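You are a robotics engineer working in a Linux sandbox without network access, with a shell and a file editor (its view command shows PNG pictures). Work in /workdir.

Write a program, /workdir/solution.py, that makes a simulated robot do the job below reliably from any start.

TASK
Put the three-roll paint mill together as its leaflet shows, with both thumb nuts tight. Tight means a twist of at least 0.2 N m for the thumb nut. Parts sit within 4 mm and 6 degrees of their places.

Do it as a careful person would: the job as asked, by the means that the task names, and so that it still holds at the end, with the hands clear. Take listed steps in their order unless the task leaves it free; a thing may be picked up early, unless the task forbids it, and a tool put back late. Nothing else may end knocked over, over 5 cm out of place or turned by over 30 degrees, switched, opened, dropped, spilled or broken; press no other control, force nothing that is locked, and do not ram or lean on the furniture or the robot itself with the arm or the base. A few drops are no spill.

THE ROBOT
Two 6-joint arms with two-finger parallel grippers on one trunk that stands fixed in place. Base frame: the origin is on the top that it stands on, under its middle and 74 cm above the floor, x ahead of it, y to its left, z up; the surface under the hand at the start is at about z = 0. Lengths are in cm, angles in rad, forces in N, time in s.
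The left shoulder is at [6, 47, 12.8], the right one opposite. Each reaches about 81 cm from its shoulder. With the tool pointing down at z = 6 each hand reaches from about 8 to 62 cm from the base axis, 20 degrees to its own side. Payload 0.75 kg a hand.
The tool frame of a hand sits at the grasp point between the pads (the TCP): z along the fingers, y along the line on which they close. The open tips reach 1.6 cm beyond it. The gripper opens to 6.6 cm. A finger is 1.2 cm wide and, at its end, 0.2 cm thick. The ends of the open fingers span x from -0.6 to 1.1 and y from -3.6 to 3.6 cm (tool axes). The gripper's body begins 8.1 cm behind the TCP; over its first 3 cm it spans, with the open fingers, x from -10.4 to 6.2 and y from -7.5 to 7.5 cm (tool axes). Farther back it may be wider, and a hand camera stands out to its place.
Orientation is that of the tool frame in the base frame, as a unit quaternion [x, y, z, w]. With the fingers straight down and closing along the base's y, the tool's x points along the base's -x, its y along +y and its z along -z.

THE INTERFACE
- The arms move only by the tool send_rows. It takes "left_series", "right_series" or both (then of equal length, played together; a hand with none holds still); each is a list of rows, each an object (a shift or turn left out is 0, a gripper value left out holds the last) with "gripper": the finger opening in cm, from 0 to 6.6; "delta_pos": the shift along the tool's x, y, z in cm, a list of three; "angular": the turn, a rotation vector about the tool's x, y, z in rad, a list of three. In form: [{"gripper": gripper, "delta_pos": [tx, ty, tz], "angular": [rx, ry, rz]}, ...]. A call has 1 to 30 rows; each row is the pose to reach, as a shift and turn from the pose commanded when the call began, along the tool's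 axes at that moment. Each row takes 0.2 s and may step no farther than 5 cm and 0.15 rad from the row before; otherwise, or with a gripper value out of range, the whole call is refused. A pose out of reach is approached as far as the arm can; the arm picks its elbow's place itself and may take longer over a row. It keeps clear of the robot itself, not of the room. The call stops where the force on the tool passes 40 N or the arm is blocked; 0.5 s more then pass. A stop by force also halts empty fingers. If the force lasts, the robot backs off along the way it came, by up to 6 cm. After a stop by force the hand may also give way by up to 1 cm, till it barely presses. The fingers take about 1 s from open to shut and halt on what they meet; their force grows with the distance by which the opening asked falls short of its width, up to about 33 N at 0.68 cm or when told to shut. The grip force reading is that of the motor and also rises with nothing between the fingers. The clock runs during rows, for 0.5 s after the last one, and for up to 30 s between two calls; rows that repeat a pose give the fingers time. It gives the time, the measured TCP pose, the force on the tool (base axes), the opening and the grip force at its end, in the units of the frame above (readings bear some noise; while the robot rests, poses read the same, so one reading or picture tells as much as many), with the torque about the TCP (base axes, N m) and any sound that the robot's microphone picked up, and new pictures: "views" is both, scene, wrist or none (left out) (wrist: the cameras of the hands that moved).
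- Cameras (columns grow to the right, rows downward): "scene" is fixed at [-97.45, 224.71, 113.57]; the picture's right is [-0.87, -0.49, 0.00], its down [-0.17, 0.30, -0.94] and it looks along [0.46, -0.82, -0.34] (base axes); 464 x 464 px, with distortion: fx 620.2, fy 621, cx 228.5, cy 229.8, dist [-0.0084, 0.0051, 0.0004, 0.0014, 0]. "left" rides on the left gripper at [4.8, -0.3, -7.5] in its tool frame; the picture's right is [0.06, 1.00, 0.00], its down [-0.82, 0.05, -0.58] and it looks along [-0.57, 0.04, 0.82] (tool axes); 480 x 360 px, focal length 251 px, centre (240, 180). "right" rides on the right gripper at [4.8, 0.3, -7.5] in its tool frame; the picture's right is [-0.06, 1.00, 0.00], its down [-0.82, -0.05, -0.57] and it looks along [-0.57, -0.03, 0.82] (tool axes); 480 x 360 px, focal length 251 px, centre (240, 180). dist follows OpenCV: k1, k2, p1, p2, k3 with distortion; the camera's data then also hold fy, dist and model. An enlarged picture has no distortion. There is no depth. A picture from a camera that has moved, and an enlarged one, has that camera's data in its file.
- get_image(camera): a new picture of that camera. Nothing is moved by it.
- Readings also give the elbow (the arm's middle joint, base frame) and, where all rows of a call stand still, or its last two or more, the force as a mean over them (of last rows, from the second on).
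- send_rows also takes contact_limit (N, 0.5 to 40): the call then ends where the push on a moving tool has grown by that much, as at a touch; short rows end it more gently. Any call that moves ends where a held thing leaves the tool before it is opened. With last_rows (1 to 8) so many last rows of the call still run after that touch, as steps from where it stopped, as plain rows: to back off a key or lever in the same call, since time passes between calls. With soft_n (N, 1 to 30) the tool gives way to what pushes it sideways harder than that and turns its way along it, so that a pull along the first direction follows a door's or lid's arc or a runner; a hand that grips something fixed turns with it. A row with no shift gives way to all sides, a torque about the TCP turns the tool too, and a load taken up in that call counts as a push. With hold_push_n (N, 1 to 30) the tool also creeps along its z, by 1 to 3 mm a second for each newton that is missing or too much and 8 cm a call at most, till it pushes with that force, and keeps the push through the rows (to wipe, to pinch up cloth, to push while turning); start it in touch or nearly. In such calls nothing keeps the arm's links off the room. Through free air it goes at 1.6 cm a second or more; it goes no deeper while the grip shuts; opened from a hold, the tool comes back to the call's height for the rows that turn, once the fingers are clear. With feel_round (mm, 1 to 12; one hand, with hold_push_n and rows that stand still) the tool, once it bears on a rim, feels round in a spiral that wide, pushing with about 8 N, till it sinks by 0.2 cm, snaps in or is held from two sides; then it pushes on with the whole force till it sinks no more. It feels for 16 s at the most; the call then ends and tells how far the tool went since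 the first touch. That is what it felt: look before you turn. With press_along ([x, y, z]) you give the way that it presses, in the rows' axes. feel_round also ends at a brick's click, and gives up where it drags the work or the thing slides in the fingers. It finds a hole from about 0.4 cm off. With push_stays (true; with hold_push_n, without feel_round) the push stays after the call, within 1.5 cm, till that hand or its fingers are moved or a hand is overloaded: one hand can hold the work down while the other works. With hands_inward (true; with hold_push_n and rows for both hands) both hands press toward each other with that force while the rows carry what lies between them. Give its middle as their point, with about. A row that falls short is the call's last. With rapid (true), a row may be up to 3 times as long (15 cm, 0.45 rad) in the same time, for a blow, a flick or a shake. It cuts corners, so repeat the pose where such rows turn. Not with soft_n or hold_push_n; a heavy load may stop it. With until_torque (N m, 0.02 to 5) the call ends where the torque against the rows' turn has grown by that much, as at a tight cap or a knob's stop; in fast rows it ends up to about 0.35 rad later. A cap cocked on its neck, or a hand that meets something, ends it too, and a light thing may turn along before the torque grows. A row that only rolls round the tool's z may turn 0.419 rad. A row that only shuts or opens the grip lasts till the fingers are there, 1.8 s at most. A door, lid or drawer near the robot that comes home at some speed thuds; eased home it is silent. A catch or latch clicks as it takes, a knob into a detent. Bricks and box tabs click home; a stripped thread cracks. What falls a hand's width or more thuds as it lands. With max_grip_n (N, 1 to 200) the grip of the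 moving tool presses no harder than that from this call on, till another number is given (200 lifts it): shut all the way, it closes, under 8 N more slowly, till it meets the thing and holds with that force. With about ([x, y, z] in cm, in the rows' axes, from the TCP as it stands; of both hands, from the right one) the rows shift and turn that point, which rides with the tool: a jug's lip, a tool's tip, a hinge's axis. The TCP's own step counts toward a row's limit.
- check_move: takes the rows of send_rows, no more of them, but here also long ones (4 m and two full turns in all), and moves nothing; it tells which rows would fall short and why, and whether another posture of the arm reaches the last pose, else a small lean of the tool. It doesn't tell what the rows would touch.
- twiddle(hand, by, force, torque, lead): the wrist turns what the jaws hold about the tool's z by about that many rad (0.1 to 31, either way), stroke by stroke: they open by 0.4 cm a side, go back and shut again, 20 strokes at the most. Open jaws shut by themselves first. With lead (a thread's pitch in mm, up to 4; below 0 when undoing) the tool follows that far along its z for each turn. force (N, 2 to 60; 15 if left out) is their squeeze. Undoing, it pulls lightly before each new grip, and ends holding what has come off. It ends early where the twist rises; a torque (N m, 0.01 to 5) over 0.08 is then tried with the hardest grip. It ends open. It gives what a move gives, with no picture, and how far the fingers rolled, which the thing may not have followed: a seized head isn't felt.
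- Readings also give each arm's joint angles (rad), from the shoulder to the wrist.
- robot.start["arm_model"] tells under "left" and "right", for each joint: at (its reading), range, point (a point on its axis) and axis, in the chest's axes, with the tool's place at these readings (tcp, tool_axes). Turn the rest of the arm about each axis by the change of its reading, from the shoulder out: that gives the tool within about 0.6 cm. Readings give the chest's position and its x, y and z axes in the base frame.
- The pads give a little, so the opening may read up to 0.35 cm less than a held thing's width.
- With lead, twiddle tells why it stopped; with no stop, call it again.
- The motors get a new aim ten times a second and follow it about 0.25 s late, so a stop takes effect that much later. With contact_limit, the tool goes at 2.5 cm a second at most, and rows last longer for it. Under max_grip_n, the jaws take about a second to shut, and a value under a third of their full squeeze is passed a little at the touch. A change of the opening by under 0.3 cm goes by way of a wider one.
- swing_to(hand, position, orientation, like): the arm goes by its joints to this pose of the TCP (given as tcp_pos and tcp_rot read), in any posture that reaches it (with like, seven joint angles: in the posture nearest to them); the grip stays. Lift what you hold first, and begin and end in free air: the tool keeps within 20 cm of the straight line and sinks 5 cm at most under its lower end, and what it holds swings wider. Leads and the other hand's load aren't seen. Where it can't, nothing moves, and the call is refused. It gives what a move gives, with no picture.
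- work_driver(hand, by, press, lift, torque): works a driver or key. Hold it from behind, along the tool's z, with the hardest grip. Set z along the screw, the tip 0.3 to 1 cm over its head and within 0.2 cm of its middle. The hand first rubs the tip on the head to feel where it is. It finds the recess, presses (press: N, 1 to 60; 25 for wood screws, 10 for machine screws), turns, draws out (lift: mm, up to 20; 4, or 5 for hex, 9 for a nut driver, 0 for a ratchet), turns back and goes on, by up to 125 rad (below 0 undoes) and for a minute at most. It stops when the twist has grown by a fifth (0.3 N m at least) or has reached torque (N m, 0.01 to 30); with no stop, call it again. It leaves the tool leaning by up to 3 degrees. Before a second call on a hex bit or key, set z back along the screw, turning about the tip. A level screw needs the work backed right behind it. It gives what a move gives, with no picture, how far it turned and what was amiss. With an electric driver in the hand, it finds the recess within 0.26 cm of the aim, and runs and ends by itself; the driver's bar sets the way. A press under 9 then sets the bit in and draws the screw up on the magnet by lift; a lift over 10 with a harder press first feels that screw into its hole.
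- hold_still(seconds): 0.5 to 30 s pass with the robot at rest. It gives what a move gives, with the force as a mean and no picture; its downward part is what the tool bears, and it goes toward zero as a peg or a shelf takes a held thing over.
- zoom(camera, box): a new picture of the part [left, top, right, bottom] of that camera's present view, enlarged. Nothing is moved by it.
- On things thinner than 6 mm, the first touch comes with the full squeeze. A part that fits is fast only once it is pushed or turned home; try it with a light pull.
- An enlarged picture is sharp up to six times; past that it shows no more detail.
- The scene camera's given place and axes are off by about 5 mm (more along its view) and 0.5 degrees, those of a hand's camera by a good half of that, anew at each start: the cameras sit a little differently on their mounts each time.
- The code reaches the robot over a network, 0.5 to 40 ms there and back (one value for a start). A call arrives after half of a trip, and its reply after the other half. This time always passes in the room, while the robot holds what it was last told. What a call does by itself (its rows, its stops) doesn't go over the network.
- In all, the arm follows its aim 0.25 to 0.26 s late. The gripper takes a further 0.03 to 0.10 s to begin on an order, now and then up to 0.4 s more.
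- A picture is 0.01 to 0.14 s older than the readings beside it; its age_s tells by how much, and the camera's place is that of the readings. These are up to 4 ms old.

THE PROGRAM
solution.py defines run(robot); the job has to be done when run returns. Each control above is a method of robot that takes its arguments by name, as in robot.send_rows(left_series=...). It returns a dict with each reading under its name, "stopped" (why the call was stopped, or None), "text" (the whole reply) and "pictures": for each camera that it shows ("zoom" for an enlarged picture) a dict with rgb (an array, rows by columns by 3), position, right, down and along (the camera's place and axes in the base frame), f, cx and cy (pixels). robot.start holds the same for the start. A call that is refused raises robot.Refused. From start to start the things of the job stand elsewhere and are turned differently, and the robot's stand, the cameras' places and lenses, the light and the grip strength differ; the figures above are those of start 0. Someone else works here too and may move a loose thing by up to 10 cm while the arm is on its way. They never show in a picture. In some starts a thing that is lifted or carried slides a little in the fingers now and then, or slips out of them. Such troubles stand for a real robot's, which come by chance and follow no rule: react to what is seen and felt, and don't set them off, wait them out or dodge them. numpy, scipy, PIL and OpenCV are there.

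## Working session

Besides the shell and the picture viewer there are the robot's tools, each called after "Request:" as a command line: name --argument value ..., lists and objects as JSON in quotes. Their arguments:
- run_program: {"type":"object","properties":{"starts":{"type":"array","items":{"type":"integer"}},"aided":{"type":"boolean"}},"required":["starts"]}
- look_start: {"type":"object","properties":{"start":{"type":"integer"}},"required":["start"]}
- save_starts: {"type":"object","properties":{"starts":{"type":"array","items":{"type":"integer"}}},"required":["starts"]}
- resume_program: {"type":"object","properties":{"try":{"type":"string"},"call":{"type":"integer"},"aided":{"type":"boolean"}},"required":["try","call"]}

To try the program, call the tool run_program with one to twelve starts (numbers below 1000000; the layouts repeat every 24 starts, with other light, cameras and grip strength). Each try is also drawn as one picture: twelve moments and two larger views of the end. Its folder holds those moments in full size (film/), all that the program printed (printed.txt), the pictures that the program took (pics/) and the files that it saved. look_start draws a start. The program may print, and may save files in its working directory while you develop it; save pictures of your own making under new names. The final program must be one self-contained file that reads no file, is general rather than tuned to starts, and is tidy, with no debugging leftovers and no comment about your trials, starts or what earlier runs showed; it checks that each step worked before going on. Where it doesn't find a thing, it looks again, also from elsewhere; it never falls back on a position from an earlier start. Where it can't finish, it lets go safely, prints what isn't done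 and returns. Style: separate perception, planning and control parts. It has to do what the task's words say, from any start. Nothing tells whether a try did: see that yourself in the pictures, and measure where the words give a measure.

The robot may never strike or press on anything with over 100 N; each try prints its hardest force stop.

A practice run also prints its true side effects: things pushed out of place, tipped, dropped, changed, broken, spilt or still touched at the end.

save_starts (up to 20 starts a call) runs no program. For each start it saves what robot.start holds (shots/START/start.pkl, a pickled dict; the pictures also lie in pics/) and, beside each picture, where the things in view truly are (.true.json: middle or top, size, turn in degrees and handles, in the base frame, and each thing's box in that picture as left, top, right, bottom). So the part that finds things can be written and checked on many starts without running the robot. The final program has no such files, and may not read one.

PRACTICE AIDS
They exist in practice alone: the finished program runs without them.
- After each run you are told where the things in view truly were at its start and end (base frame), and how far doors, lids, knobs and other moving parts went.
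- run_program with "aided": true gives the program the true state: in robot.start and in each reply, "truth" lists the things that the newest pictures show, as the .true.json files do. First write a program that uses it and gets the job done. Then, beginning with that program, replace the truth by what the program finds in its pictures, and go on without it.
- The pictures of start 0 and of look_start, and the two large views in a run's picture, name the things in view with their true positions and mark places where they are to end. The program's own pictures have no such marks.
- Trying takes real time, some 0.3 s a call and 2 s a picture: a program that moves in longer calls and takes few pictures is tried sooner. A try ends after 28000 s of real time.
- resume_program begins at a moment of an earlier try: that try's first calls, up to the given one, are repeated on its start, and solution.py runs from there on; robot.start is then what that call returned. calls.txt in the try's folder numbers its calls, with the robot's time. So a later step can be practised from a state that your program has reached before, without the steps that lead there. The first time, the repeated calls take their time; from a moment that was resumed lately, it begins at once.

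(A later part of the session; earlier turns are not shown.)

Request:
run_program --starts '[51,62,58,68]' --aided true

```text
start 51: the program ran to its end; ended at 934 s after 456 calls; force stops 0; side effects: none; picture: runs/050_start51/film.png
truly, at the start (base frame, cm): two-gear roll middle [34.9, 17.5, 3.4], turned -90.0 degrees; brass-gear roll middle [19.6, 8.4, 2.3], turned 63.0 degrees; black-gear roll middle [32.9, -5.2, 3.2], turned 166.0 degrees; bearing comb middle [35.6, -20.7, 1.9], turned 9.0 degrees; bearing comb middle [15.9, -27.7, 1.9], turned 70.0 degrees; steel hopper middle [49.0, -26.3, 2.0], turned 120.0 degrees; steel apron chute middle [48.2, -45.5, 0.9], turned -119.0 degrees; roll mill crank middle [33.4, -34.0, 5.1], turned 90.0 degrees; thumb nut middle [17.6, -7.4, 0.8], turned 0.0 degrees; thumb nut middle [21.9, -40.8, 0.8], turned 137.0 degrees; steel barrel middle [33.4, 40.5, 3.1], turned -90.0 degrees; brass screw cap middle [24.4, 41.0, 0.8], turned 90.0 degrees; piston middle [32.4, 32.5, 4.1], turned -90.0 degrees; palm knob middle [23.9, 34.0, 1.2], turned 90.0 degrees; brass nozzle middle [23.9, 69.2, 2.9], turned -90.0 degrees; leaflet middle [59.7, 53.0, 13.3], turned -90.0 degrees
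truly, at the end (base frame, cm): two-gear roll middle [33.4, -4.1, 7.3], turned -90.0 degrees; brass-gear roll middle [37.5, -4.5, 7.3], turned -90.0 degrees; black-gear roll middle [32.9, -5.2, 3.2], turned 166.0 degrees; bearing comb middle [35.6, -20.7, 1.9], turned 9.0 degrees; bearing comb middle [15.9, -27.7, 1.9], turned 70.0 degrees; steel hopper middle [49.0, -26.3, 2.0], turned 120.0 degrees; steel apron chute middle [48.2, -45.5, 0.9], turned -119.0 degrees; roll mill crank middle [33.4, -34.0, 5.1], turned 90.0 degrees; thumb nut middle [17.6, -7.4, 0.8], turned 0.0 degrees; thumb nut middle [21.9, -40.8, 0.8], turned 137.0 degrees; steel barrel middle [33.4, 40.5, 3.1], turned -90.0 degrees; brass screw cap middle [24.4, 41.0, 0.8], turned 90.0 degrees; palm knob middle [23.9, 34.0, 1.2], turned 90.0 degrees; leaflet middle [59.7, 53.0, 13.3], turned -90.0 degrees; brass nozzle middle [23.9, 69.2, 2.9], turned -90.0 degrees; yoke middle [33.4, 72.8, 1.6], turned -90.0 degrees
77 Trouble: the black-gear roll is not where it was
246 Trouble: the black-gear roll is not where it was
285 Trouble: no black-gear roll is to be seen
319 Trouble: no black-gear roll is to be seen
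368 Trouble: the black-gear roll is not where it was
403 Trouble: no black-gear roll is to be seen
453 Trouble: the black-gear roll is not where it was
453 Giving up: a step has failed 6 times
456 Not done: black-gear roll, bearing comb, bearing comb, thumb nut, thumb nut, hopper, apron chute, crank
456 cpu 231

start 62: the program ran to its end; ended at 1501 s after 911 calls; force stops 0; side effects: none; picture: runs/050_start62/film.png
truly, at the start (base frame, cm): two-gear roll middle [48.7, 13.1, 2.3], turned 86.0 degrees; brass-gear roll middle [18.2, 10.7, 2.3], turned -67.0 degrees; black-gear roll middle [33.4, 28.5, 2.0], turned -1.0 degrees; bearing comb middle [28.8, -26.3, 1.9], turned 59.0 degrees; bearing comb middle [42.6, -22.7, 1.9], turned -178.0 degrees; steel hopper middle [6.9, -24.9, 2.0], turned 117.0 degrees; steel apron chute middle [42.0, -39.5, 0.9], turned 150.0 degrees; roll mill crank middle [33.4, -34.0, 5.1], turned 90.0 degrees; thumb nut middle [48.3, -24.9, 0.8], turned 60.0 degrees; thumb nut middle [18.3, -15.0, 0.8], turned -158.0 degrees; leaflet middle [63.8, 0.9, 13.3], turned -92.0 degrees; piston middle [32.4, 32.5, 4.1], turned -90.0 degrees; steel barrel middle [33.4, 40.5, 3.1], turned -90.0 degrees; brass screw cap middle [24.4, 41.0, 0.8], turned 90.0 degrees
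truly, at the end (base frame, cm): two-gear roll middle [33.4, -4.1, 7.3], turned -90.0 degrees; brass-gear roll middle [37.6, -4.6, 7.3], turned -90.0 degrees; black-gear roll middle [29.3, -3.5, 7.3], turned -90.0 degrees; bearing comb middle [33.4, -9.6, 9.8], turned -90.0 degrees; bearing comb middle [33.5, 1.6, 9.8], turned -90.0 degrees; steel hopper middle [35.6, -4.0, 11.5], turned -90.0 degrees; steel apron chute middle [23.4, -4.0, 4.9], turned -90.0 degrees; roll mill crank middle [41.4, -15.5, 5.1], turned 94.0 degrees; thumb nut middle [31.4, -9.6, 11.3], turned 0.0 degrees; thumb nut middle [31.3, 1.6, 11.3], turned 79.0 degrees; steel barrel middle [33.4, 40.5, 3.1], turned -90.0 degrees; piston middle [32.3, 34.7, 4.1], turned -92.0 degrees; brass screw cap middle [24.4, 41.0, 0.8], turned 90.0 degrees; leaflet middle [59.7, 53.0, 13.3], turned -90.0 degrees
200 Trouble: stopped in row 13 (left hand): the held thing left the tool
503 Trouble: stopped in row 13 (left hand): the held thing left the tool
809 Trouble: stopped in row 8 (right hand): the held thing left the tool
911 The mill is put together and both nuts are tight.
911 cpu 85

start 58: the program ran to its end; ended at 1427 s after 841 calls; force stops 0; side effects: none; picture: runs/050_start58/film.png
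truly, at the start (base frame, cm): two-gear roll middle [43.0, 26.2, 2.3], turned 167.0 degrees; brass-gear roll middle [20.4, 13.5, 2.3], turned 79.0 degrees; black-gear roll middle [34.8, -2.4, 3.2], turned 12.0 degrees; bearing comb middle [40.3, -36.7, 1.9], turned -14.0 degrees; bearing comb middle [33.3, -48.4, 1.9], turned -104.0 degrees; steel hopper middle [42.2, -21.4, 2.0], turned 19.0 degrees; steel apron chute middle [63.1, -39.4, 0.9], turned 138.0 degrees; roll mill crank middle [33.4, -34.0, 5.1], turned 90.0 degrees; thumb nut middle [49.6, -30.2, 0.8], turned -77.0 degrees; thumb nut middle [25.2, -38.3, 0.8], turned 168.0 degrees; steel barrel middle [33.4, 40.5, 3.1], turned -90.0 degrees; leaflet middle [59.7, 53.0, 13.3], turned -90.0 degrees; piston middle [32.4, 32.5, 4.1], turned -90.0 degrees; brass screw cap middle [24.4, 41.0, 0.8], turned 90.0 degrees; palm knob middle [23.9, 34.0, 1.2], turned 90.0 degrees; tube socket middle [40.9, 72.0, 2.1], turned -90.0 degrees
truly, at the end (base frame, cm): two-gear roll middle [33.4, -4.0, 7.3], turned -90.0 degrees; brass-gear roll middle [37.5, -4.5, 7.3], turned -90.0 degrees; black-gear roll middle [29.2, -3.4, 7.3], turned -90.0 degrees; bearing comb middle [33.4, 1.6, 9.8], turned -90.0 degrees; bearing comb middle [33.3, -9.5, 9.8], turned -90.0 degrees; steel hopper middle [35.6, -3.9, 11.5], turned 90.0 degrees; steel apron chute middle [23.4, -3.9, 4.9], turned -90.0 degrees; roll mill crank middle [41.4, -15.3, 5.1], turned 84.0 degrees; thumb nut middle [31.3, 1.6, 11.3], turned -130.0 degrees; thumb nut middle [31.4, -9.6, 11.3], turned 118.0 degrees; steel barrel middle [33.4, 40.5, 3.1], turned -90.0 degrees; brass screw cap middle [24.4, 41.0, 0.8], turned 90.0 degrees; leaflet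 middle [59.7, 53.0, 13.3], turned -90.0 degrees
87 Trouble: the fingers met something on their way to the black-gear roll
120 Trouble: the fingers read 0.0 cm, which is not the black-gear roll
841 The mill is put together and both nuts are tight.
841 cpu 89

start 68: the program ran to its end; ended at 942 s after 465 calls; force stops 0; side effects: none; picture: runs/050_start68/film.png
truly, at the start (base frame, cm): two-gear roll middle [34.9, 17.5, 3.4], turned -90.0 degrees; brass-gear roll middle [10.9, 13.4, 2.3], turned 112.0 degrees; black-gear roll middle [31.8, -3.9, 3.2], turned -156.0 degrees; bearing comb middle [49.4, -12.3, 1.9], turned -179.0 degrees; bearing comb middle [27.1, -23.8, 1.9], turned -98.0 degrees; steel hopper middle [45.0, -25.3, 2.0], turned 35.0 degrees; steel apron chute middle [60.5, -45.0, 0.9], turned -64.0 degrees; roll mill crank middle [33.4, -34.0, 5.1], turned 90.0 degrees; thumb nut middle [34.8, -16.5, 0.8], turned 150.0 degrees; thumb nut middle [43.9, -38.8, 0.8], turned -95.0 degrees; steel barrel middle [33.4, 40.5, 3.1], turned -90.0 degrees; brass screw cap middle [24.4, 41.0, 0.8], turned 90.0 degrees; piston middle [32.4, 32.5, 4.1], turned -90.0 degrees; palm knob middle [23.9, 34.0, 1.2], turned 90.0 degrees; brass nozzle middle [23.9, 69.2, 2.9], turned -90.0 degrees; leaflet middle [59.8, 53.0, 13.3], turned -90.0 degrees
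truly, at the end (base frame, cm): two-gear roll middle [33.3, -4.0, 7.3], turned -90.0 degrees; brass-gear roll middle [37.5, -4.5, 7.3], turned -90.0 degrees; black-gear roll middle [31.8, -3.9, 3.2], turned -156.0 degrees; bearing comb middle [49.4, -12.3, 1.9], turned -179.0 degrees; bearing comb middle [27.1, -23.8, 1.9], turned -98.0 degrees; steel hopper middle [45.0, -25.3, 2.0], turned 35.0 degrees; steel apron chute middle [60.5, -45.0, 0.9], turned -64.0 degrees; roll mill crank middle [33.4, -34.0, 5.1], turned 90.0 degrees; thumb nut middle [34.8, -16.5, 0.8], turned 150.0 degrees; thumb nut middle [43.9, -38.8, 0.8], turned -95.0 degrees; steel barrel middle [33.4, 40.5, 3.1], turned -90.0 degrees; brass screw cap middle [24.4, 41.0, 0.8], turned 90.0 degrees; piston middle [32.4, 32.5, 4.1], turned -90.0 degrees; palm knob middle [23.9, 34.0, 1.2], turned 90.0 degrees; leaflet middle [59.8, 53.0, 13.3], turned -90.0 degrees; brass nozzle middle [23.9, 69.2, 2.9], turned -90.0 degrees
77 Trouble: the black-gear roll is not where it was
243 Trouble: the black-gear roll is not where it was
294 Trouble: the black-gear roll is not where it was
328 Trouble: no black-gear roll is to be seen
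377 Trouble: the black-gear roll is not where it was
412 Trouble: no black-gear roll is to be seen
462 Trouble: the black-gear roll is not where it was
462 Giving up: a step has failed 6 times
465 Not done: black-gear roll, bearing comb, bearing comb, thumb nut, thumb nut, hopper, apron chute, crank
465 cpu 238
```

```bash
cd /workdir; ls; ls src dev; wc -l src/*
```

```text
dev
pics
runs
shots
solution.py
src
start0
trace.txt
dev:
ba0.py
base.py
build.py
cal2.py
cal_finger.py
cal_frame.py
cal_kin0.py
cal_kin1.py
cal_parts.py
ck.sh
ckname.py
d.py
dls.py
e1.py
e2.py
ed.py
ends.py
f.py
frameP.pkl
fric.py
kin0.pkl
lag.py
mont.py
obs.py
off.py
plan_all.py
rec.py
res.py
shapes0.py
stitch.py
surv.py
tools.py
trace.py
v.py
why.py
x1.py
x2.py
x3.py
x_clear.py
x_drop.py
x_end.py
x_guard.py
x_play.py
x_probe.py
x_sing.py

src:
a_head.py
b_solids.py
c_models.py
c_parts.py
d_vision.py
da_search.py
e_kinematics.py
f_planning.py
fa_grasps.py
g_arm.py
h_eyes.py
i_hands.py
ia_nuts.py
j_job.py
   127 src/a_head.py
   160 src/b_solids.py
   124 src/c_models.py
   180 src/c_parts.py
   241 src/d_vision.py
   283 src/da_search.py
   106 src/e_kinematics.py
   180 src/f_planning.py
   244 src/fa_grasps.py
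   141 src/g_arm.py
   165 src/h_eyes.py
   249 src/i_hands.py
    72 src/ia_nuts.py
   160 src/j_job.py
  2432 total
```

```bash
cd /workdir; cat src/da_search.py
```

```text
# ======================================================================================
# Perception: finding things on the bench
# ======================================================================================

CELL = 0.4


def blur(image, sigma):
    return cv2.GaussianBlur(image, (0, 0), sigma)


def ramp(values, low, high):
    return np.clip((values - low) / (high - low), 0, 1)


def disc(radius):
    return cv2.getStructuringElement(cv2.MORPH_ELLIPSE, (2 * int(radius) + 1,) * 2)


def materials_of(view, pixels_per_cm):
    """For each of the materials up to PAPER, how much each pixel looks like it, from 0 to 1.

    Against the bench, sheet steel is a little bluer, and granite and paper are a little warmer."""
    soft = blur(view.raw, 1.1)
    tint, brightness = looks(soft)[..., 0], soft.mean(2)
    green = (2 * soft[..., 1] - soft[..., 0] - soft[..., 2]) / (soft.sum(2) + soft[..., 1] + 40)
    light, grain = looks(view.raw)[..., 1], max(1.0, pixels_per_cm / 9)
    rough = blur(cv2.medianBlur(np.abs(blur(light, 0.5 * grain) - blur(light, 1.5 * grain)), 5), grain)
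    grey, lit, warm = ramp(np.abs(tint), 0.14, 0.09), ramp(brightness, 55, 85), ramp(tint, -0.12, -0.24)
    bench = ramp(np.abs(tint), 0.022, 0.012) * ramp(rough, 0.03, 0.015) * lit
    speckled = grey * lit * ramp(tint, 0.02, 0.005) * ramp(rough, 0.015, 0.035)
    return [bench, ramp(tint, 0.14, 0.26), warm * ramp(green, 0.01, 0.04),
            grey * ramp(tint, 0.014, 0.028) * ramp(brightness, 25, 45),
            cv2.morphologyEx(speckled, cv2.MORPH_OPEN, disc(0.8 * pixels_per_cm)), grey * ramp(brightness, 105, 70),
            warm * ramp(green, 0.04, 0.01), 1 - bench]


class Sight:
    """The views of a hand's camera from one posture.  Its pose follows the calibration."""

    def __init__(self, hand, reading, calibration, view):
        self.hand, self.reading, self.calibration, self.views = hand, reading, calibration, [view]

    def camera(self, state=None):
        return self.calibration.camera(self.hand, self.reading, state)

    def placed(self, scene):
        """A scene in the camera's axes."""
        inward = inv(self.camera())
        return [(shape, inward @ place) for shape, place in scene]

    def materials(self):
        return materials_of(self.views[0], self.views[0].f / (self.camera()[2, 3] + 2))

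    def agreement(self, shape, place, others):
        """How well the materials suit a shape at a pose in the camera, from -1 to 1, and the
        share of the shape that is in view.  Its main material must not go on beyond its outline."""
        view = self.views[0]
        corners = view.project(apply(place, shape.corners))
        low, high = corners.min(0) - 7, corners.max(0) + 7
        pixels = np.stack(np.meshgrid(*np.linspace(low, high, 44).T), -1)
        rays = view.rays(pixels).reshape(-1, 3)
        depth, material = (a.reshape(44, 44) for a in cast_scene([(shape, place)], rays)[:2])
        other_depth = cast_scene(others, rays)[0].reshape(44, 44)
        shown = view.holds(pixels) & (depth < other_depth + 0.5)
        size = 1 + 2 * np.round(66 / (high - low)[::-1]).astype(int)
        inner = ndimage.minimum_filter(material, size) == ndimage.maximum_filter(material, size)
        parts = [read_at(self.materials[m], pixels)[shown & inner & (material == m)] for m in range(BLUE, STEEL)]
        weights = np.sqrt([len(part) for part in parts])
        fits = [2 * part.mean() - 1 if len(part) else 0 for part in parts]
        outside = view.holds(pixels) & inner & np.isinf(depth) & np.isinf(other_depth)
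        outside &= ndimage.maximum_filter(np.isfinite(depth), 2 * size + 3)
        main = BLUE + weights.argmax()
        spill = (main != PAPER) * read_at(self.materials[main], pixels)[outside].sum() / (outside.sum() + 1)
        return (weights @ fits / (weights.sum() + 1e-9) - 2 * max(0, spill - 0.1),
                shown.sum() / max(1, np.isfinite(depth).sum()))


class Chart:
    """A part of the bench as several sights show it, seen from straight above.

    Only a thing's true height brings the sights into agreement, so drawings on the leaflet do
    not pass for parts.  What the known `scene` hides or accounts for is left out."""

    def __init__(self, sights, area, scene, cell=CELL):
        self.cells = np.stack(np.meshgrid(*(np.arange(*span, cell) for span in area), indexing="ij"), -1)
        self.sights, self.layers = [], {}
        for sight in sights:
            rays = sight.views[0].rays(sight.views[0].grid(3))
            depth, material, _ = cast_scene(sight.placed(scene), rays.reshape(-1, 3))
            depth = cv2.erode(np.minimum(depth, 1e3).reshape(rays.shape[:2]).astype(np.float32), disc(1))
            self.sights.append((sight, depth, material.reshape(depth.shape)))

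    def level(self, height):
        """For each sight: where it has the cells of a level, how steeply it looks down on them
        (0 where they are out of view), and how far behind them the known scene lies."""
        points = np.dstack([self.cells, np.full(self.cells.shape[:2], height)])
        for sight, depth, known in self.sights:
            view, inward = sight.views[0], inv(sight.camera())
            seen = apply(inward, points)
            pixels = view.project(seen)
            steepness = np.maximum(-unit(seen) @ inward[:3, 2], 0) * view.holds(pixels) * (seen[..., 2] > 5)
            yield sight, known, pixels, steepness, read_at(depth, pixels / 3) - seen[..., 2]

    def layer(self, material, height):
        """The mean share of a material at a level.  It fades where no sight has a say."""
        if (material, height) not in self.layers:
            total, weight = 0, 0.02
            for sight, known, pixels, steepness, behind in self.level(height):
                due = cv2.dilate((known == material).astype(np.float32), disc(1))
                say = steepness ** 4 * (behind > -0.5)
                total = total + say * read_at(sight.materials[material], pixels) * (1 - read_at(due, pixels / 3))
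                weight = weight + say
            self.layers[material, height] = (total / weight).astype(np.float32)
        return self.layers[material, height]

    def peaks(self, stencil, count, least=0.25):
        """The places where the chart is most like a stencil: pairs of likeness and pose."""
        scores = np.zeros((len(stencil.yaws), *self.cells.shape[:2]), np.float32)
        for key, (points, weights) in stencil.groups.items():
            for score, yaw in zip(scores, stencil.yaws):
                index = np.round(points @ rot(Z * yaw)[:2, :2].T / CELL).astype(int)
                reach = np.abs(index).max(0)
                kernel = np.zeros(2 * reach + 1, np.float32)
                np.add.at(kernel, tuple((index + reach).T), weights)
                score += cv2.filter2D(self.layer(*key), -1, kernel, borderType=cv2.BORDER_CONSTANT)
        found = []
        while len(found) < count and scores.max() > least:
            k, i, j = np.unravel_index(scores.argmax(), scores.shape)
            found.append((scores[k, i, j], pose((*self.cells[i, j], 0), rot(Z * stencil.yaws[k])) @ stencil.rest))
            apart = np.linalg.norm(self.cells - self.cells[i, j], axis=2) > stencil.size
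            scores[np.abs(wrap(stencil.yaws - stencil.yaws[k])) < 0.9] *= apart
        return found


def resting(shape, rotation=None):
    """The pose of a shape that is turned so and lies on the bench, with its middle over the origin."""
    place = pose(rotation=rotation) @ pose(-shape.centre)
    return shifted(place, -Z * apply(place, shape.corners)[:, 2].min())


class Stencil:
    """What a shape at rest shows from above: its materials at their heights, weighted so that a
    perfect match sums to 1, and a margin in which its main material has to end."""

    MARGIN = 1.2

    def __init__(self, shape, rotation=None, lift=0.0, yaws=range(0, 360, 10)):
        self.rest = shifted(resting(shape, rotation), lift * Z)
        extent = np.abs(apply(self.rest, shape.corners)).max(0)
        self.yaws, self.size = np.array(yaws) * DEG, max(2.0, 0.7 * extent[:2].max())
        cells = np.stack(np.meshgrid(*(np.arange(-e, e, CELL / 2) for e in extent[:2] + self.MARGIN)), -1)
        eye, inward = Z * 1e4, inv(self.rest)
        rays = (np.dstack([cells, np.zeros(cells.shape[:2])]) - eye).reshape(-1, 3) @ inward[:3, :3].T
        depth, material = (a.reshape(cells.shape[:2]) for a in shape.cast(apply(inward, eye), rays)[:2])
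        step = max(1.0, round(extent[2] / 5))
        height = np.round(eye[2] * (1 - np.minimum(depth, 1)) / step) * step
        roots = np.sqrt([(material == m).sum() * (TABLE < m < STEEL) for m in range(HOLE + 1)])
        distance, nearest = ndimage.distance_transform_edt(material != roots.argmax(), CELL / 2, return_indices=True)
        margin = (material == TABLE) & (distance > 0.3) & (distance < self.MARGIN)
        weights = ((roots > 0) / np.maximum(roots, 1))[material] / roots.sum() - 0.7 * margin / margin.sum()
        keys = np.dstack([np.where(margin, roots.argmax(), material), np.where(margin, height[tuple(nearest)], height)])
        self.groups = {}
        for key in np.unique(keys[weights != 0], axis=0):
            chosen = (keys == key).all(2) & (weights != 0)
            self.groups[int(key[0]), key[1]] = cells[chosen], weights[chosen]


class Clutter:
    """Whatever else stands on the bench: the columns of space that no sight shows to be empty."""

    STEP, LOW, TOP = 0.8, 7, 24

    def __init__(self, sights, area, scene):
        chart = Chart(sights, area, scene, self.STEP)
        bare = {sight: cv2.erode(blur(sight.materials[TABLE], 1.0), disc(2)) for sight in sights}
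        columns = [np.ones(chart.cells.shape[:2], bool)]
        for height in np.arange(self.STEP, self.TOP, self.STEP):
            empty, filled = 0, 0
            for sight, _, pixels, steepness, behind in chart.level(height):
                has_say, is_bare = (steepness > 0.4) & (behind > 500), read_at(bare[sight], pixels) > 0.5
                empty, filled = empty + (has_say & is_bare), filled + (has_say & ~is_bare)
            columns.append(columns[-1] & (filled >= 2) & (filled > 4 * empty))
        self.field = self.distances(np.dstack([columns[1], *columns[1:], np.zeros_like(columns[0])]))
        self.corner = np.append(chart.cells[0, 0], 0)

    def distances(self, solid):
        """How far each cell is from the solid ones.  Shadows and the blur round known things make low
        columns too, so these count for less."""
        def signed(solid):
            solid[0, 0, 0] = True
            return self.STEP * (ndimage.distance_transform_edt(~solid) - ndimage.distance_transform_edt(solid))

        low = np.arange(solid.shape[2]) * self.STEP < self.LOW
        return np.minimum(signed(solid & solid[..., [low.sum()]]), signed(solid) + low) + 0.5

    def distance(self, points):
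        """How far points are from the clutter."""
        index = (points - self.corner) / self.STEP
        inner = index.clip(0, np.array(self.field.shape) - 1)
        beyond = self.STEP * np.linalg.norm(index - inner, axis=1)
        return ndimage.map_coordinates(self.field, inner.T, order=1) + beyond


class Finding:
    """Where a shape seems to be; merit runs from 0 to 1."""

    def __init__(self, merit, place, shape=None):
        self.merit, self.place, self.shape = merit, place, shape

    def __gt__(self, other):
        return self.merit > other.merit


def examine(sights, shape, place, doubt, scene, most=3):
    """Fit a shape near a pose in the sights that show it best."""
    ranked = []
    for sight in sights:
        camera, view = sight.camera(), sight.views[0]
        centre = apply(inv(camera) @ place, shape.centre)
        if centre[2] > 5 and view.holds(view.project(apply(inv(camera) @ place, shape.corners))).mean() > 0.3:
            shown = sight.agreement(shape, inv(camera) @ place, sight.placed(scene))[1]
            ranked.append((shown ** 2 * max(0.1, -unit(centre) @ camera[2, :3]) / np.linalg.norm(centre), sight))
    merits, places, weights = [], [], []
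    for weight, sight in sorted(ranked, key=lambda entry: -entry[0])[:most]:
        camera, others = sight.camera(), sight.placed(scene)
        fit = seek_shape(shape, inv(camera) @ place, doubt, sight.views, others)
        agreement, shown = sight.agreement(shape, fit.place, others)
        merits.append(fit.score * max(agreement, 0) * min(1, 2 * shown))
        places.append(to_step(inv(place) @ camera @ fit.place))
        weights.append(weight + 1e-9)
    if not merits:
        return Finding(0.0, place)
    step = np.average(places, 0, np.multiply(weights, np.square(merits) + 1e-6))
    return Finding(np.average(merits, weights=weights), place @ to_pose(step), shape)


class Pattern:
    """How to look for a shape: the merit that a finding needs, the ways in which the shape may
    rest, and how far it may be from these."""

    def __init__(self, shape, least, doubt, *stencils):
        self.shape, self.least, self.doubt = shape, least, doubt
        self.stencils = [Stencil(shape, **options) for options in stencils or [{}]]

    def examine(self, sights, place, scene):
        return examine(sights, self.shape, place, turned_about_centre(self.doubt, self.shape, place), scene)

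    def search(self, sights, area, scene, hints=(), count=6):
        """The best place for the shape in an area of the bench or at some hinted poses, or None."""
        chart = Chart(sights, area, scene)
        peaks = sorted((peak for s in self.stencils for peak in chart.peaks(s, count)), key=lambda peak: -peak[0])
        places = [place for likeness, place in peaks[:2 * count] if likeness > 0.6 * peaks[0][0]]
        best = Finding(0.0, None)
        for place in [*hints, *places]:
            best = max(best, self.examine(sights, place, scene))
        if best.merit > 0:
            best = max(best, self.examine(sights, best.place, scene))
        return best if best.merit > self.least else None


def turned_about_centre(doubt, shape, place):
    """A covariance given about a shape's middle and along the bench's axes, in the shape's own axes."""
    return carry(doubt, pose(shape.centre, place[:3, :3].T))


def around(point, reach):
    return [(middle - reach, middle + reach) for middle in point[:2]]


# Parts are sought in this order, so that a roll with more gears can't pass for one with fewer.
ON_BENCH = spread((0.5, 0.5, 0.15), (1, 1, 5))
PATTERNS = {CRANK: Pattern(CRANK_ON_POST, 0.25, ON_BENCH),
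            **{kind: Pattern(kind.shape, 0.15, spread(0.5, 5), {"lift": -0.3}, {"lift": 0.8}) for kind in ROLLS},
            **{kind: Pattern(kind.shape, 0.25, ON_BENCH) for kind in (CHUTE, HOPPER, COMB)},
            NUT: Pattern(NUT.shape, 0.4, ON_BENCH, {"yaws": [0]})}
FALLEN_PATTERNS = {kind: Pattern(kind.shape, 0.25, spread((0.5, 0.5, 0.15), (3, 3, 10)),
                                 *({"rotation": rest[:3, :3]} for rest in sum(kind.rests, []) if rest[2, 2] < 0.9))
                   for kind in (COMB, NUT, HOPPER, CRANK)}
RACK_PATTERN = Pattern(RACK, 0.3, ON_BENCH, {"yaws": range(0, 180, 10)})
FRAME_PATTERN = Pattern(FRAME, 0.3, spread(1.0, 5))
BOARD_PATTERN = Pattern(BOARD, 0.4, spread((2, 2, 0.3), (0.5, 1, 5)), *({"yaws": [yaw]} for yaw in (-7, 0, 7)))
```

```bash
cd /workdir; cat src/h_eyes.py
```

```text
# ======================================================================================
# Control: looking
# ======================================================================================

BENCH = ((0, 72), (-66, 42))


class Cell:
    """Both arms and what is known of the bench: moves that keep off things, and looks."""

    def __init__(self, robot):
        self.robot, self.calibration = robot, Calibration(robot.start, ("left", "right"))
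        self.world = World(self.calibration)
        self.left, self.right = self.arms = [Arm(robot, hand, self.calibration) for hand in ("left", "right")]
        self.left.other, self.right.other = self.right, self.left

    def room(self, arm, without=()):
        return Room(self.world, arm, load=arm.load_points(), without=without, beside=arm.other.joints)

    def go(self, arm, joints):
        route = plan_route(self.room(arm), arm.joints, joints)
        if route is None:
            raise Trouble("there is no free way for the %s arm" % arm.hand)
        arm.travel(route, 3.0 if arm.held else 4.5)

    def park(self, arm):
        if np.abs(arm.parking - arm.joints).max() > 0.15:
            self.go(arm, arm.parking)

    def visit(self, arm, point, distance, spin=0.0, lean=0.0):
        """Bring an arm's camera to look at a point.  Returns whether it can."""
        self.park(arm.other)
        joints = plan_viewpoint(self.room(arm), self.calibration.mount(arm.hand), np.array(point), distance, spin, lean)
        if joints is not None:
            self.go(arm, joints)
        return joints is not None

    def fit_fingers(self, arm):
        """Learn from the fingertips in a picture where the camera sits.  Returns whether they were seen."""
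        fingers = finger_shape(round(arm.opening, 1))
        sight = arm.look(apply(arm.tool, fingers.corners[fingers.corners[:, 2] > 0] * (1, 1.4, 1)), masked=False)

        def sighting(state):
            return inv(self.calibration.mount(arm.hand, state))

        guess, _, doubt = self.calibration.expect(sighting)
        shifts = 0.6 * np.array(list(itertools.product(range(-1, 2), range(-1, 2), range(-2, 3))))
        fit = max((fit_shape(fingers, guess, doubt, sight.views, (), shifted(guess, shift), (14, 8, 4, 3))
                   for shift in shifts), key=lambda fit: fit.score)
        if fit.score < 0.82:
            return False
        self.calibration.learn(sighting, fit)
        return True

    def fit_frame(self, arm, sight, least=0.45, seen_at=None):
        """Learn the arm's errors from a sight of the frame.  Returns whether the frame was seen."""
        def sighting(state):
            return inv(sight.camera(state)) @ self.calibration.frame(state)

        self.calibration.loosen(arm.hand, Calibration.DRIFT)
        guess, _, doubt = self.calibration.expect(sighting)
        others = sight.placed(self.world.scene([FRAME]) + arm.load_scene())
        if seen_at is None:
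            fit = seek_shape(FRAME, guess, doubt, sight.views, others)
        else:
            fit = fit_shape(FRAME, guess, doubt, sight.views, others, inv(sight.camera()) @ seen_at)
        if fit.score > least and fit.count > 55:
            self.calibration.learn(sighting, fit)
            return True
        return False

    def find_frame(self, arm):
        """Look for the frame, first in the middle of the bench."""
        for y, x, spin in itertools.product((-5, -20, 10), (32, 20), (0, 1.2)):
            point = apply(self.calibration.frame(), (0, 0, 0)) if self.world.frame_found else (x, y, 0)
            if self.visit(arm, point, 36, spin):
                sight = arm.look()
                finding = FRAME_PATTERN.search([sight], ((10, 56), (-35, 25)), self.world.robot)
                if finding:
                    if not self.world.frame_found:
                        self.calibration.place_frame(finding.place)
                    if self.fit_frame(arm, sight, seen_at=finding.place):
                        self.world.frame_found = True
                        return
        raise Trouble("the %s camera does not find the frame" % arm.hand)

    def calibrate(self, arm):
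        """Look at the frame from several postures.  Returns the sights."""
        fingers_seen = self.fit_fingers(arm)
        self.find_frame(arm)
        sights = []
        for spin, lean in ((0, 0), (1.6, 0.3), (-1.6, 0.3), (0.4, 0.55), (-0.8, -0.3), (2.4, 0), (0, 0.3)):
            if len(sights) < 5 and self.visit(arm, apply(self.calibration.frame(), (0, 0, 5)), 27, spin, lean):
                fingers_seen = fingers_seen or self.fit_fingers(arm)
                sight = arm.look()
                if self.fit_frame(arm, sight):
                    sights.append(sight)
        if len(sights) < 3:
            raise Trouble("the %s camera does not make out the frame" % arm.hand)
        return sights

    def scan(self, spin=0.0):
        """Sights of the whole bench."""
        sights = []
        for row, y in enumerate((29, 10, -9, -28, -45)):
            for x in (-18, 2, 22)[::1 - 2 * (row % 2)]:
                point = apply(self.calibration.frame(), (x, y, 0))
                arm = nearest(self.arms, point)
                if self.visit(arm, point, 38, spin):
                    sights.append(arm.look())
        return sights

    def search(self, thing, sights, area, hints=(), count=6):
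        """Look for a loose part in an area and note its place.  Returns whether it was found."""
        kind, world = thing.kind, self.world
        findings = [PATTERNS[kind].search(sights, area, world.scene([thing] + [POST] * (kind is CRANK)), hints, count)]
        if thing.handled and kind in FALLEN_PATTERNS:
            findings.append(FALLEN_PATTERNS[kind].search(sights, area, world.scene([thing]), hints, 8))
        finding = max(filter(None, findings), default=None)
        if finding:
            thing.place = world.grounded(kind, finding.place)
            if finding.shape is CRANK_ON_POST:
                world.fixtures[POST] = finding.place
        return bool(finding)

    def survey(self, sights, handled=False):
        """Find the leaflet, the loose parts, the rack and the clutter anew, in sights of the whole bench."""
        world = self.world
        sights = [sight for arm in self.arms for sight in arm.balance([s for s in sights if s.hand == arm.hand])]
        world.things = [thing for thing in world.things if thing not in world.loose()]
        board = BOARD_PATTERN.search(sights, ((40, 85), BENCH[1]), world.scene([LEAFLET]), count=1)
        if board:
            world.fixtures[LEAFLET] = board.place
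        for kind in PATTERNS:
            for _ in range(len(kind.seats) - sum(thing.kind is kind for thing in world.things)):
                thing = Thing(kind, None, handled)
                if self.search(thing, sights, BENCH):
                    world.things.append(thing)
        rack = RACK_PATTERN.search(sights, BENCH, world.scene([RACK]), count=2)
        if rack:
            world.fixtures[RACK] = rack.place
        world.clutter = Clutter(sights, BENCH, world.scene())

    def refind(self, thing, sights, reach):
        """Look for a loose part round the place where it was, and in the seats that it may have fallen
        into from there.  Returns whether it was found."""
        kind, frame = thing.kind, self.calibration.frame()
        seats = [frame @ shifted(seat, left * unit(kind.way_in)) for seat in kind.seats for left in (0.1, 0.7)
                 if thing.handled and not self.world.seated_at(seat)]
        hints = [thing.place] + [seat for seat in seats if np.linalg.norm((seat - thing.place)[:2, 3]) < 5]
        return self.search(thing, sights, around(thing.centre, reach), hints, 3)

    def locate(self, arm, thing):
        """Take a nearer look at a loose part and its neighbours, and look round if it has been moved."""
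        sights = []
        for distance, spin in ((24, 0), (24, 1.3), (36, -1.3), (36, 0.6)):
            if self.visit(arm, thing.centre, distance, spin):
                sights.append(arm.look(apply(thing.place, thing.kind.shape.corners)))
            if len(sights) > 1 and self.refind(thing, sights[-2:], 16):
                for other in self.world.loose():
                    if other is not thing and np.linalg.norm(other.centre - thing.centre) < 16:
                        self.refind(other, sights[-2:], 14)
                return
        self.world.things.remove(thing)
        raise Trouble("the %s is not where it was" % thing.kind.name)
```

```bash
cd /workdir; cat src/j_job.py
```

```text
# ======================================================================================
# Control: the leaflet's steps
# ======================================================================================


class Job(Fitter):
    """Works through the leaflet, and takes a step up anew when it has gone wrong."""

    ATTEMPTS = 8

    def __init__(self, robot):
        super().__init__(robot)
        self.pending = [(kind, seat) for kind in LEAFLET_ORDER for seat in kind.seats]
        self.troubles = Trouble, robot.Refused, ValueError  # the last from a fit that has nothing to go by
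        self.spins = itertools.cycle((1.2, -1.2, 0, 0.6, -0.6))  # so that each search has other views

    def prepare(self):
        sights = self.calibrate(self.right) + self.calibrate(self.left)
        self.survey(sights + self.scan())

    def pick_part(self, kind, seat):
        """The loose part of a kind that lies handiest; if none is known, the bench is searched again."""
        if not self.world.loose(kind):
            self.survey(self.scan(next(self.spins)), handled=True)
        if not self.world.loose(kind):
            raise Trouble("no %s is to be seen" % kind.name)
        goal = (self.calibration.frame() @ seat)[:3, 3]
        return min(self.world.loose(kind), key=lambda thing: np.linalg.norm(thing.centre - goal))

    def relay(self, thing, seat):
        """Carry a loose part to a better place on the bench, or else slide it to where it can be lifted."""
        carried = plan_relay(self.world, self.arms, thing, seat)
        awkward = carried is None or carried.take.cost > AWKWARD
        slid = awkward and plan_slide(self.world, self.arms, thing, AWKWARD if carried else np.inf)
        transfer = slid or carried
        if transfer is None:
            raise Trouble("no hand can get at the %s" % thing.kind.name)
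        self.take(thing, transfer.take)
        (self.slide if slid else self.set_down)(transfer.take.arm, transfer.place)

    def clear_frame(self):
        for thing in self.world.loose():
            for _ in range(3):
                if on_frame(self.world, thing):
                    self.locate(nearest(self.arms, thing.centre), thing)
                    self.relay(thing, thing.kind.seats[0])

    def mount(self, kind, seat):
        """Bring a part of a kind to a seat, and let go of it there."""
        thing = self.pick_part(kind, seat)
        for _ in range(5):
            self.locate(nearest(self.arms, thing.centre), thing)
            if self.is_in(kind, thing.place, seat, NUT_RUN * (kind is NUT)):
                thing.seat = seat
                return thing
            transfer = plan_transfer(self.world, self.arms, thing, seat)
            if transfer:
                break
            self.relay(thing, seat)
        else:
            raise Trouble("no hand can bring the %s to its place" % kind.name)
        arm = transfer.take.arm
        self.take(thing, transfer.take)
        self.world.tries.append((arm, self.calibration.frame() @ transfer.seat @ transfer.take.grip.tool))
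        self.bring(arm, transfer.seat)
        if kind is NUT:
            self.start_nut(arm, transfer.seat)
        else:
            self.push_home(arm, transfer.seat, transfer.short)
        thing.seat = transfer.seat
        self.let_go(arm)
        return thing

    def fill(self, kind, seat):
        """One step of the leaflet: mount a part, tighten it if it is a nut, and see that it sits."""
        thing = self.world.seated_at(seat) or self.mount(kind, seat)
        if not self.sits(thing, NUT_RUN * (kind is NUT)):
            thing.seat = None
            raise Trouble("the %s does not sit in its place" % kind.name)
        if kind is NUT:
            self.tighten(seat)
            if not self.sits(thing):
                raise Trouble("the thumb nut has not run down to its comb")

    def put_aside(self, arm):
        """Lift the held part out of wherever it is, and set it down on the bench."""
        thing, grip = arm.held, Grip(inv(arm.in_hand), arm.width)
        thing.place = arm.tool @ arm.in_hand
        if self.room(arm)(arm.joints) < 1.0:
            self.lift(arm, plan_way_out(self.world, arm, thing, grip) or [3 * Z])
        slants = [slant(thing.kind.rest_for(grip, rank) @ grip.tool) for rank in range(len(thing.kind.rests))]
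        rank = np.argmin(np.maximum(slants, 0.9 + EASE))
        transfer = plan_set_down(self.world, self.arms, thing, thing.kind.seats[0], [Take(arm, grip, 0, [], 0)], rank)
        if transfer is None:
            raise Trouble("there is no place to put the %s down" % thing.kind.name)
        self.set_down(arm, transfer.place)

    def note_loss(self, arm):
        """A part has slipped out: it is taken to lie under the hand, till a look shows where."""
        thing, place = arm.held, arm.tool @ arm.in_hand
        self.let_go(arm)
        if not on_frame(self.world, thing):
            thing.place = shifted(place, -Z * apply(place, thing.kind.points)[:, 2].min())

    def recover(self):
        """After a trouble: put down what is held, and free the hands."""
        for arm in self.arms:
            if arm.held is None:
                self.withdraw(arm)
            elif arm.holds(arm.width):
                self.put_aside(arm)
            else:
                self.note_loss(arm)

    def persist(self, step, *arguments):
        """Do a step, and after a trouble do it anew."""
        for attempt in range(self.ATTEMPTS):
            try:
                if attempt:
                    self.recover()
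                return step(*arguments)
            except self.troubles as trouble:
                print("Trouble:", trouble)
        raise Trouble("a step has failed %d times" % self.ATTEMPTS)

    def assemble(self):
        self.persist(self.prepare)
        self.persist(self.clear_frame)
        while self.pending:
            self.persist(self.fill, *self.pending[0])
            print("In place:", self.pending.pop(0)[0].name)
        for kind in (HOPPER, CHUTE):  # these only rest on their pins, so they get a last look
            self.pending = [(kind, kind.seats[0])]
            self.persist(self.fill, *self.pending[0])
        self.pending = []

    def wind_up(self):
        """Free the hands and park them.  A part that can't be put aside is lowered till it rests."""
        regardless = contextlib.suppress(*self.troubles)
        with regardless:
            self.recover()
        for arm in self.arms:
            if arm.held:
                with regardless:
                    self.lower(arm, shifted(arm.tool @ arm.in_hand, -arm.tool[2, 3] * Z))
                with regardless:
                    self.let_go(arm)
            with regardless:
                self.persist(self.park, arm)


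def run(robot):
    job = Job(robot)
    try:
        job.assemble()
    except Exception as trouble:  # whatever it is, the hands have to let go safely
        print("Giving up:", trouble)
    job.wind_up()
    missing = [kind.name for kind, _ in job.pending]
    print("Not done: " + ", ".join(missing) if missing else "The mill is put together and both nuts are tight.")
```

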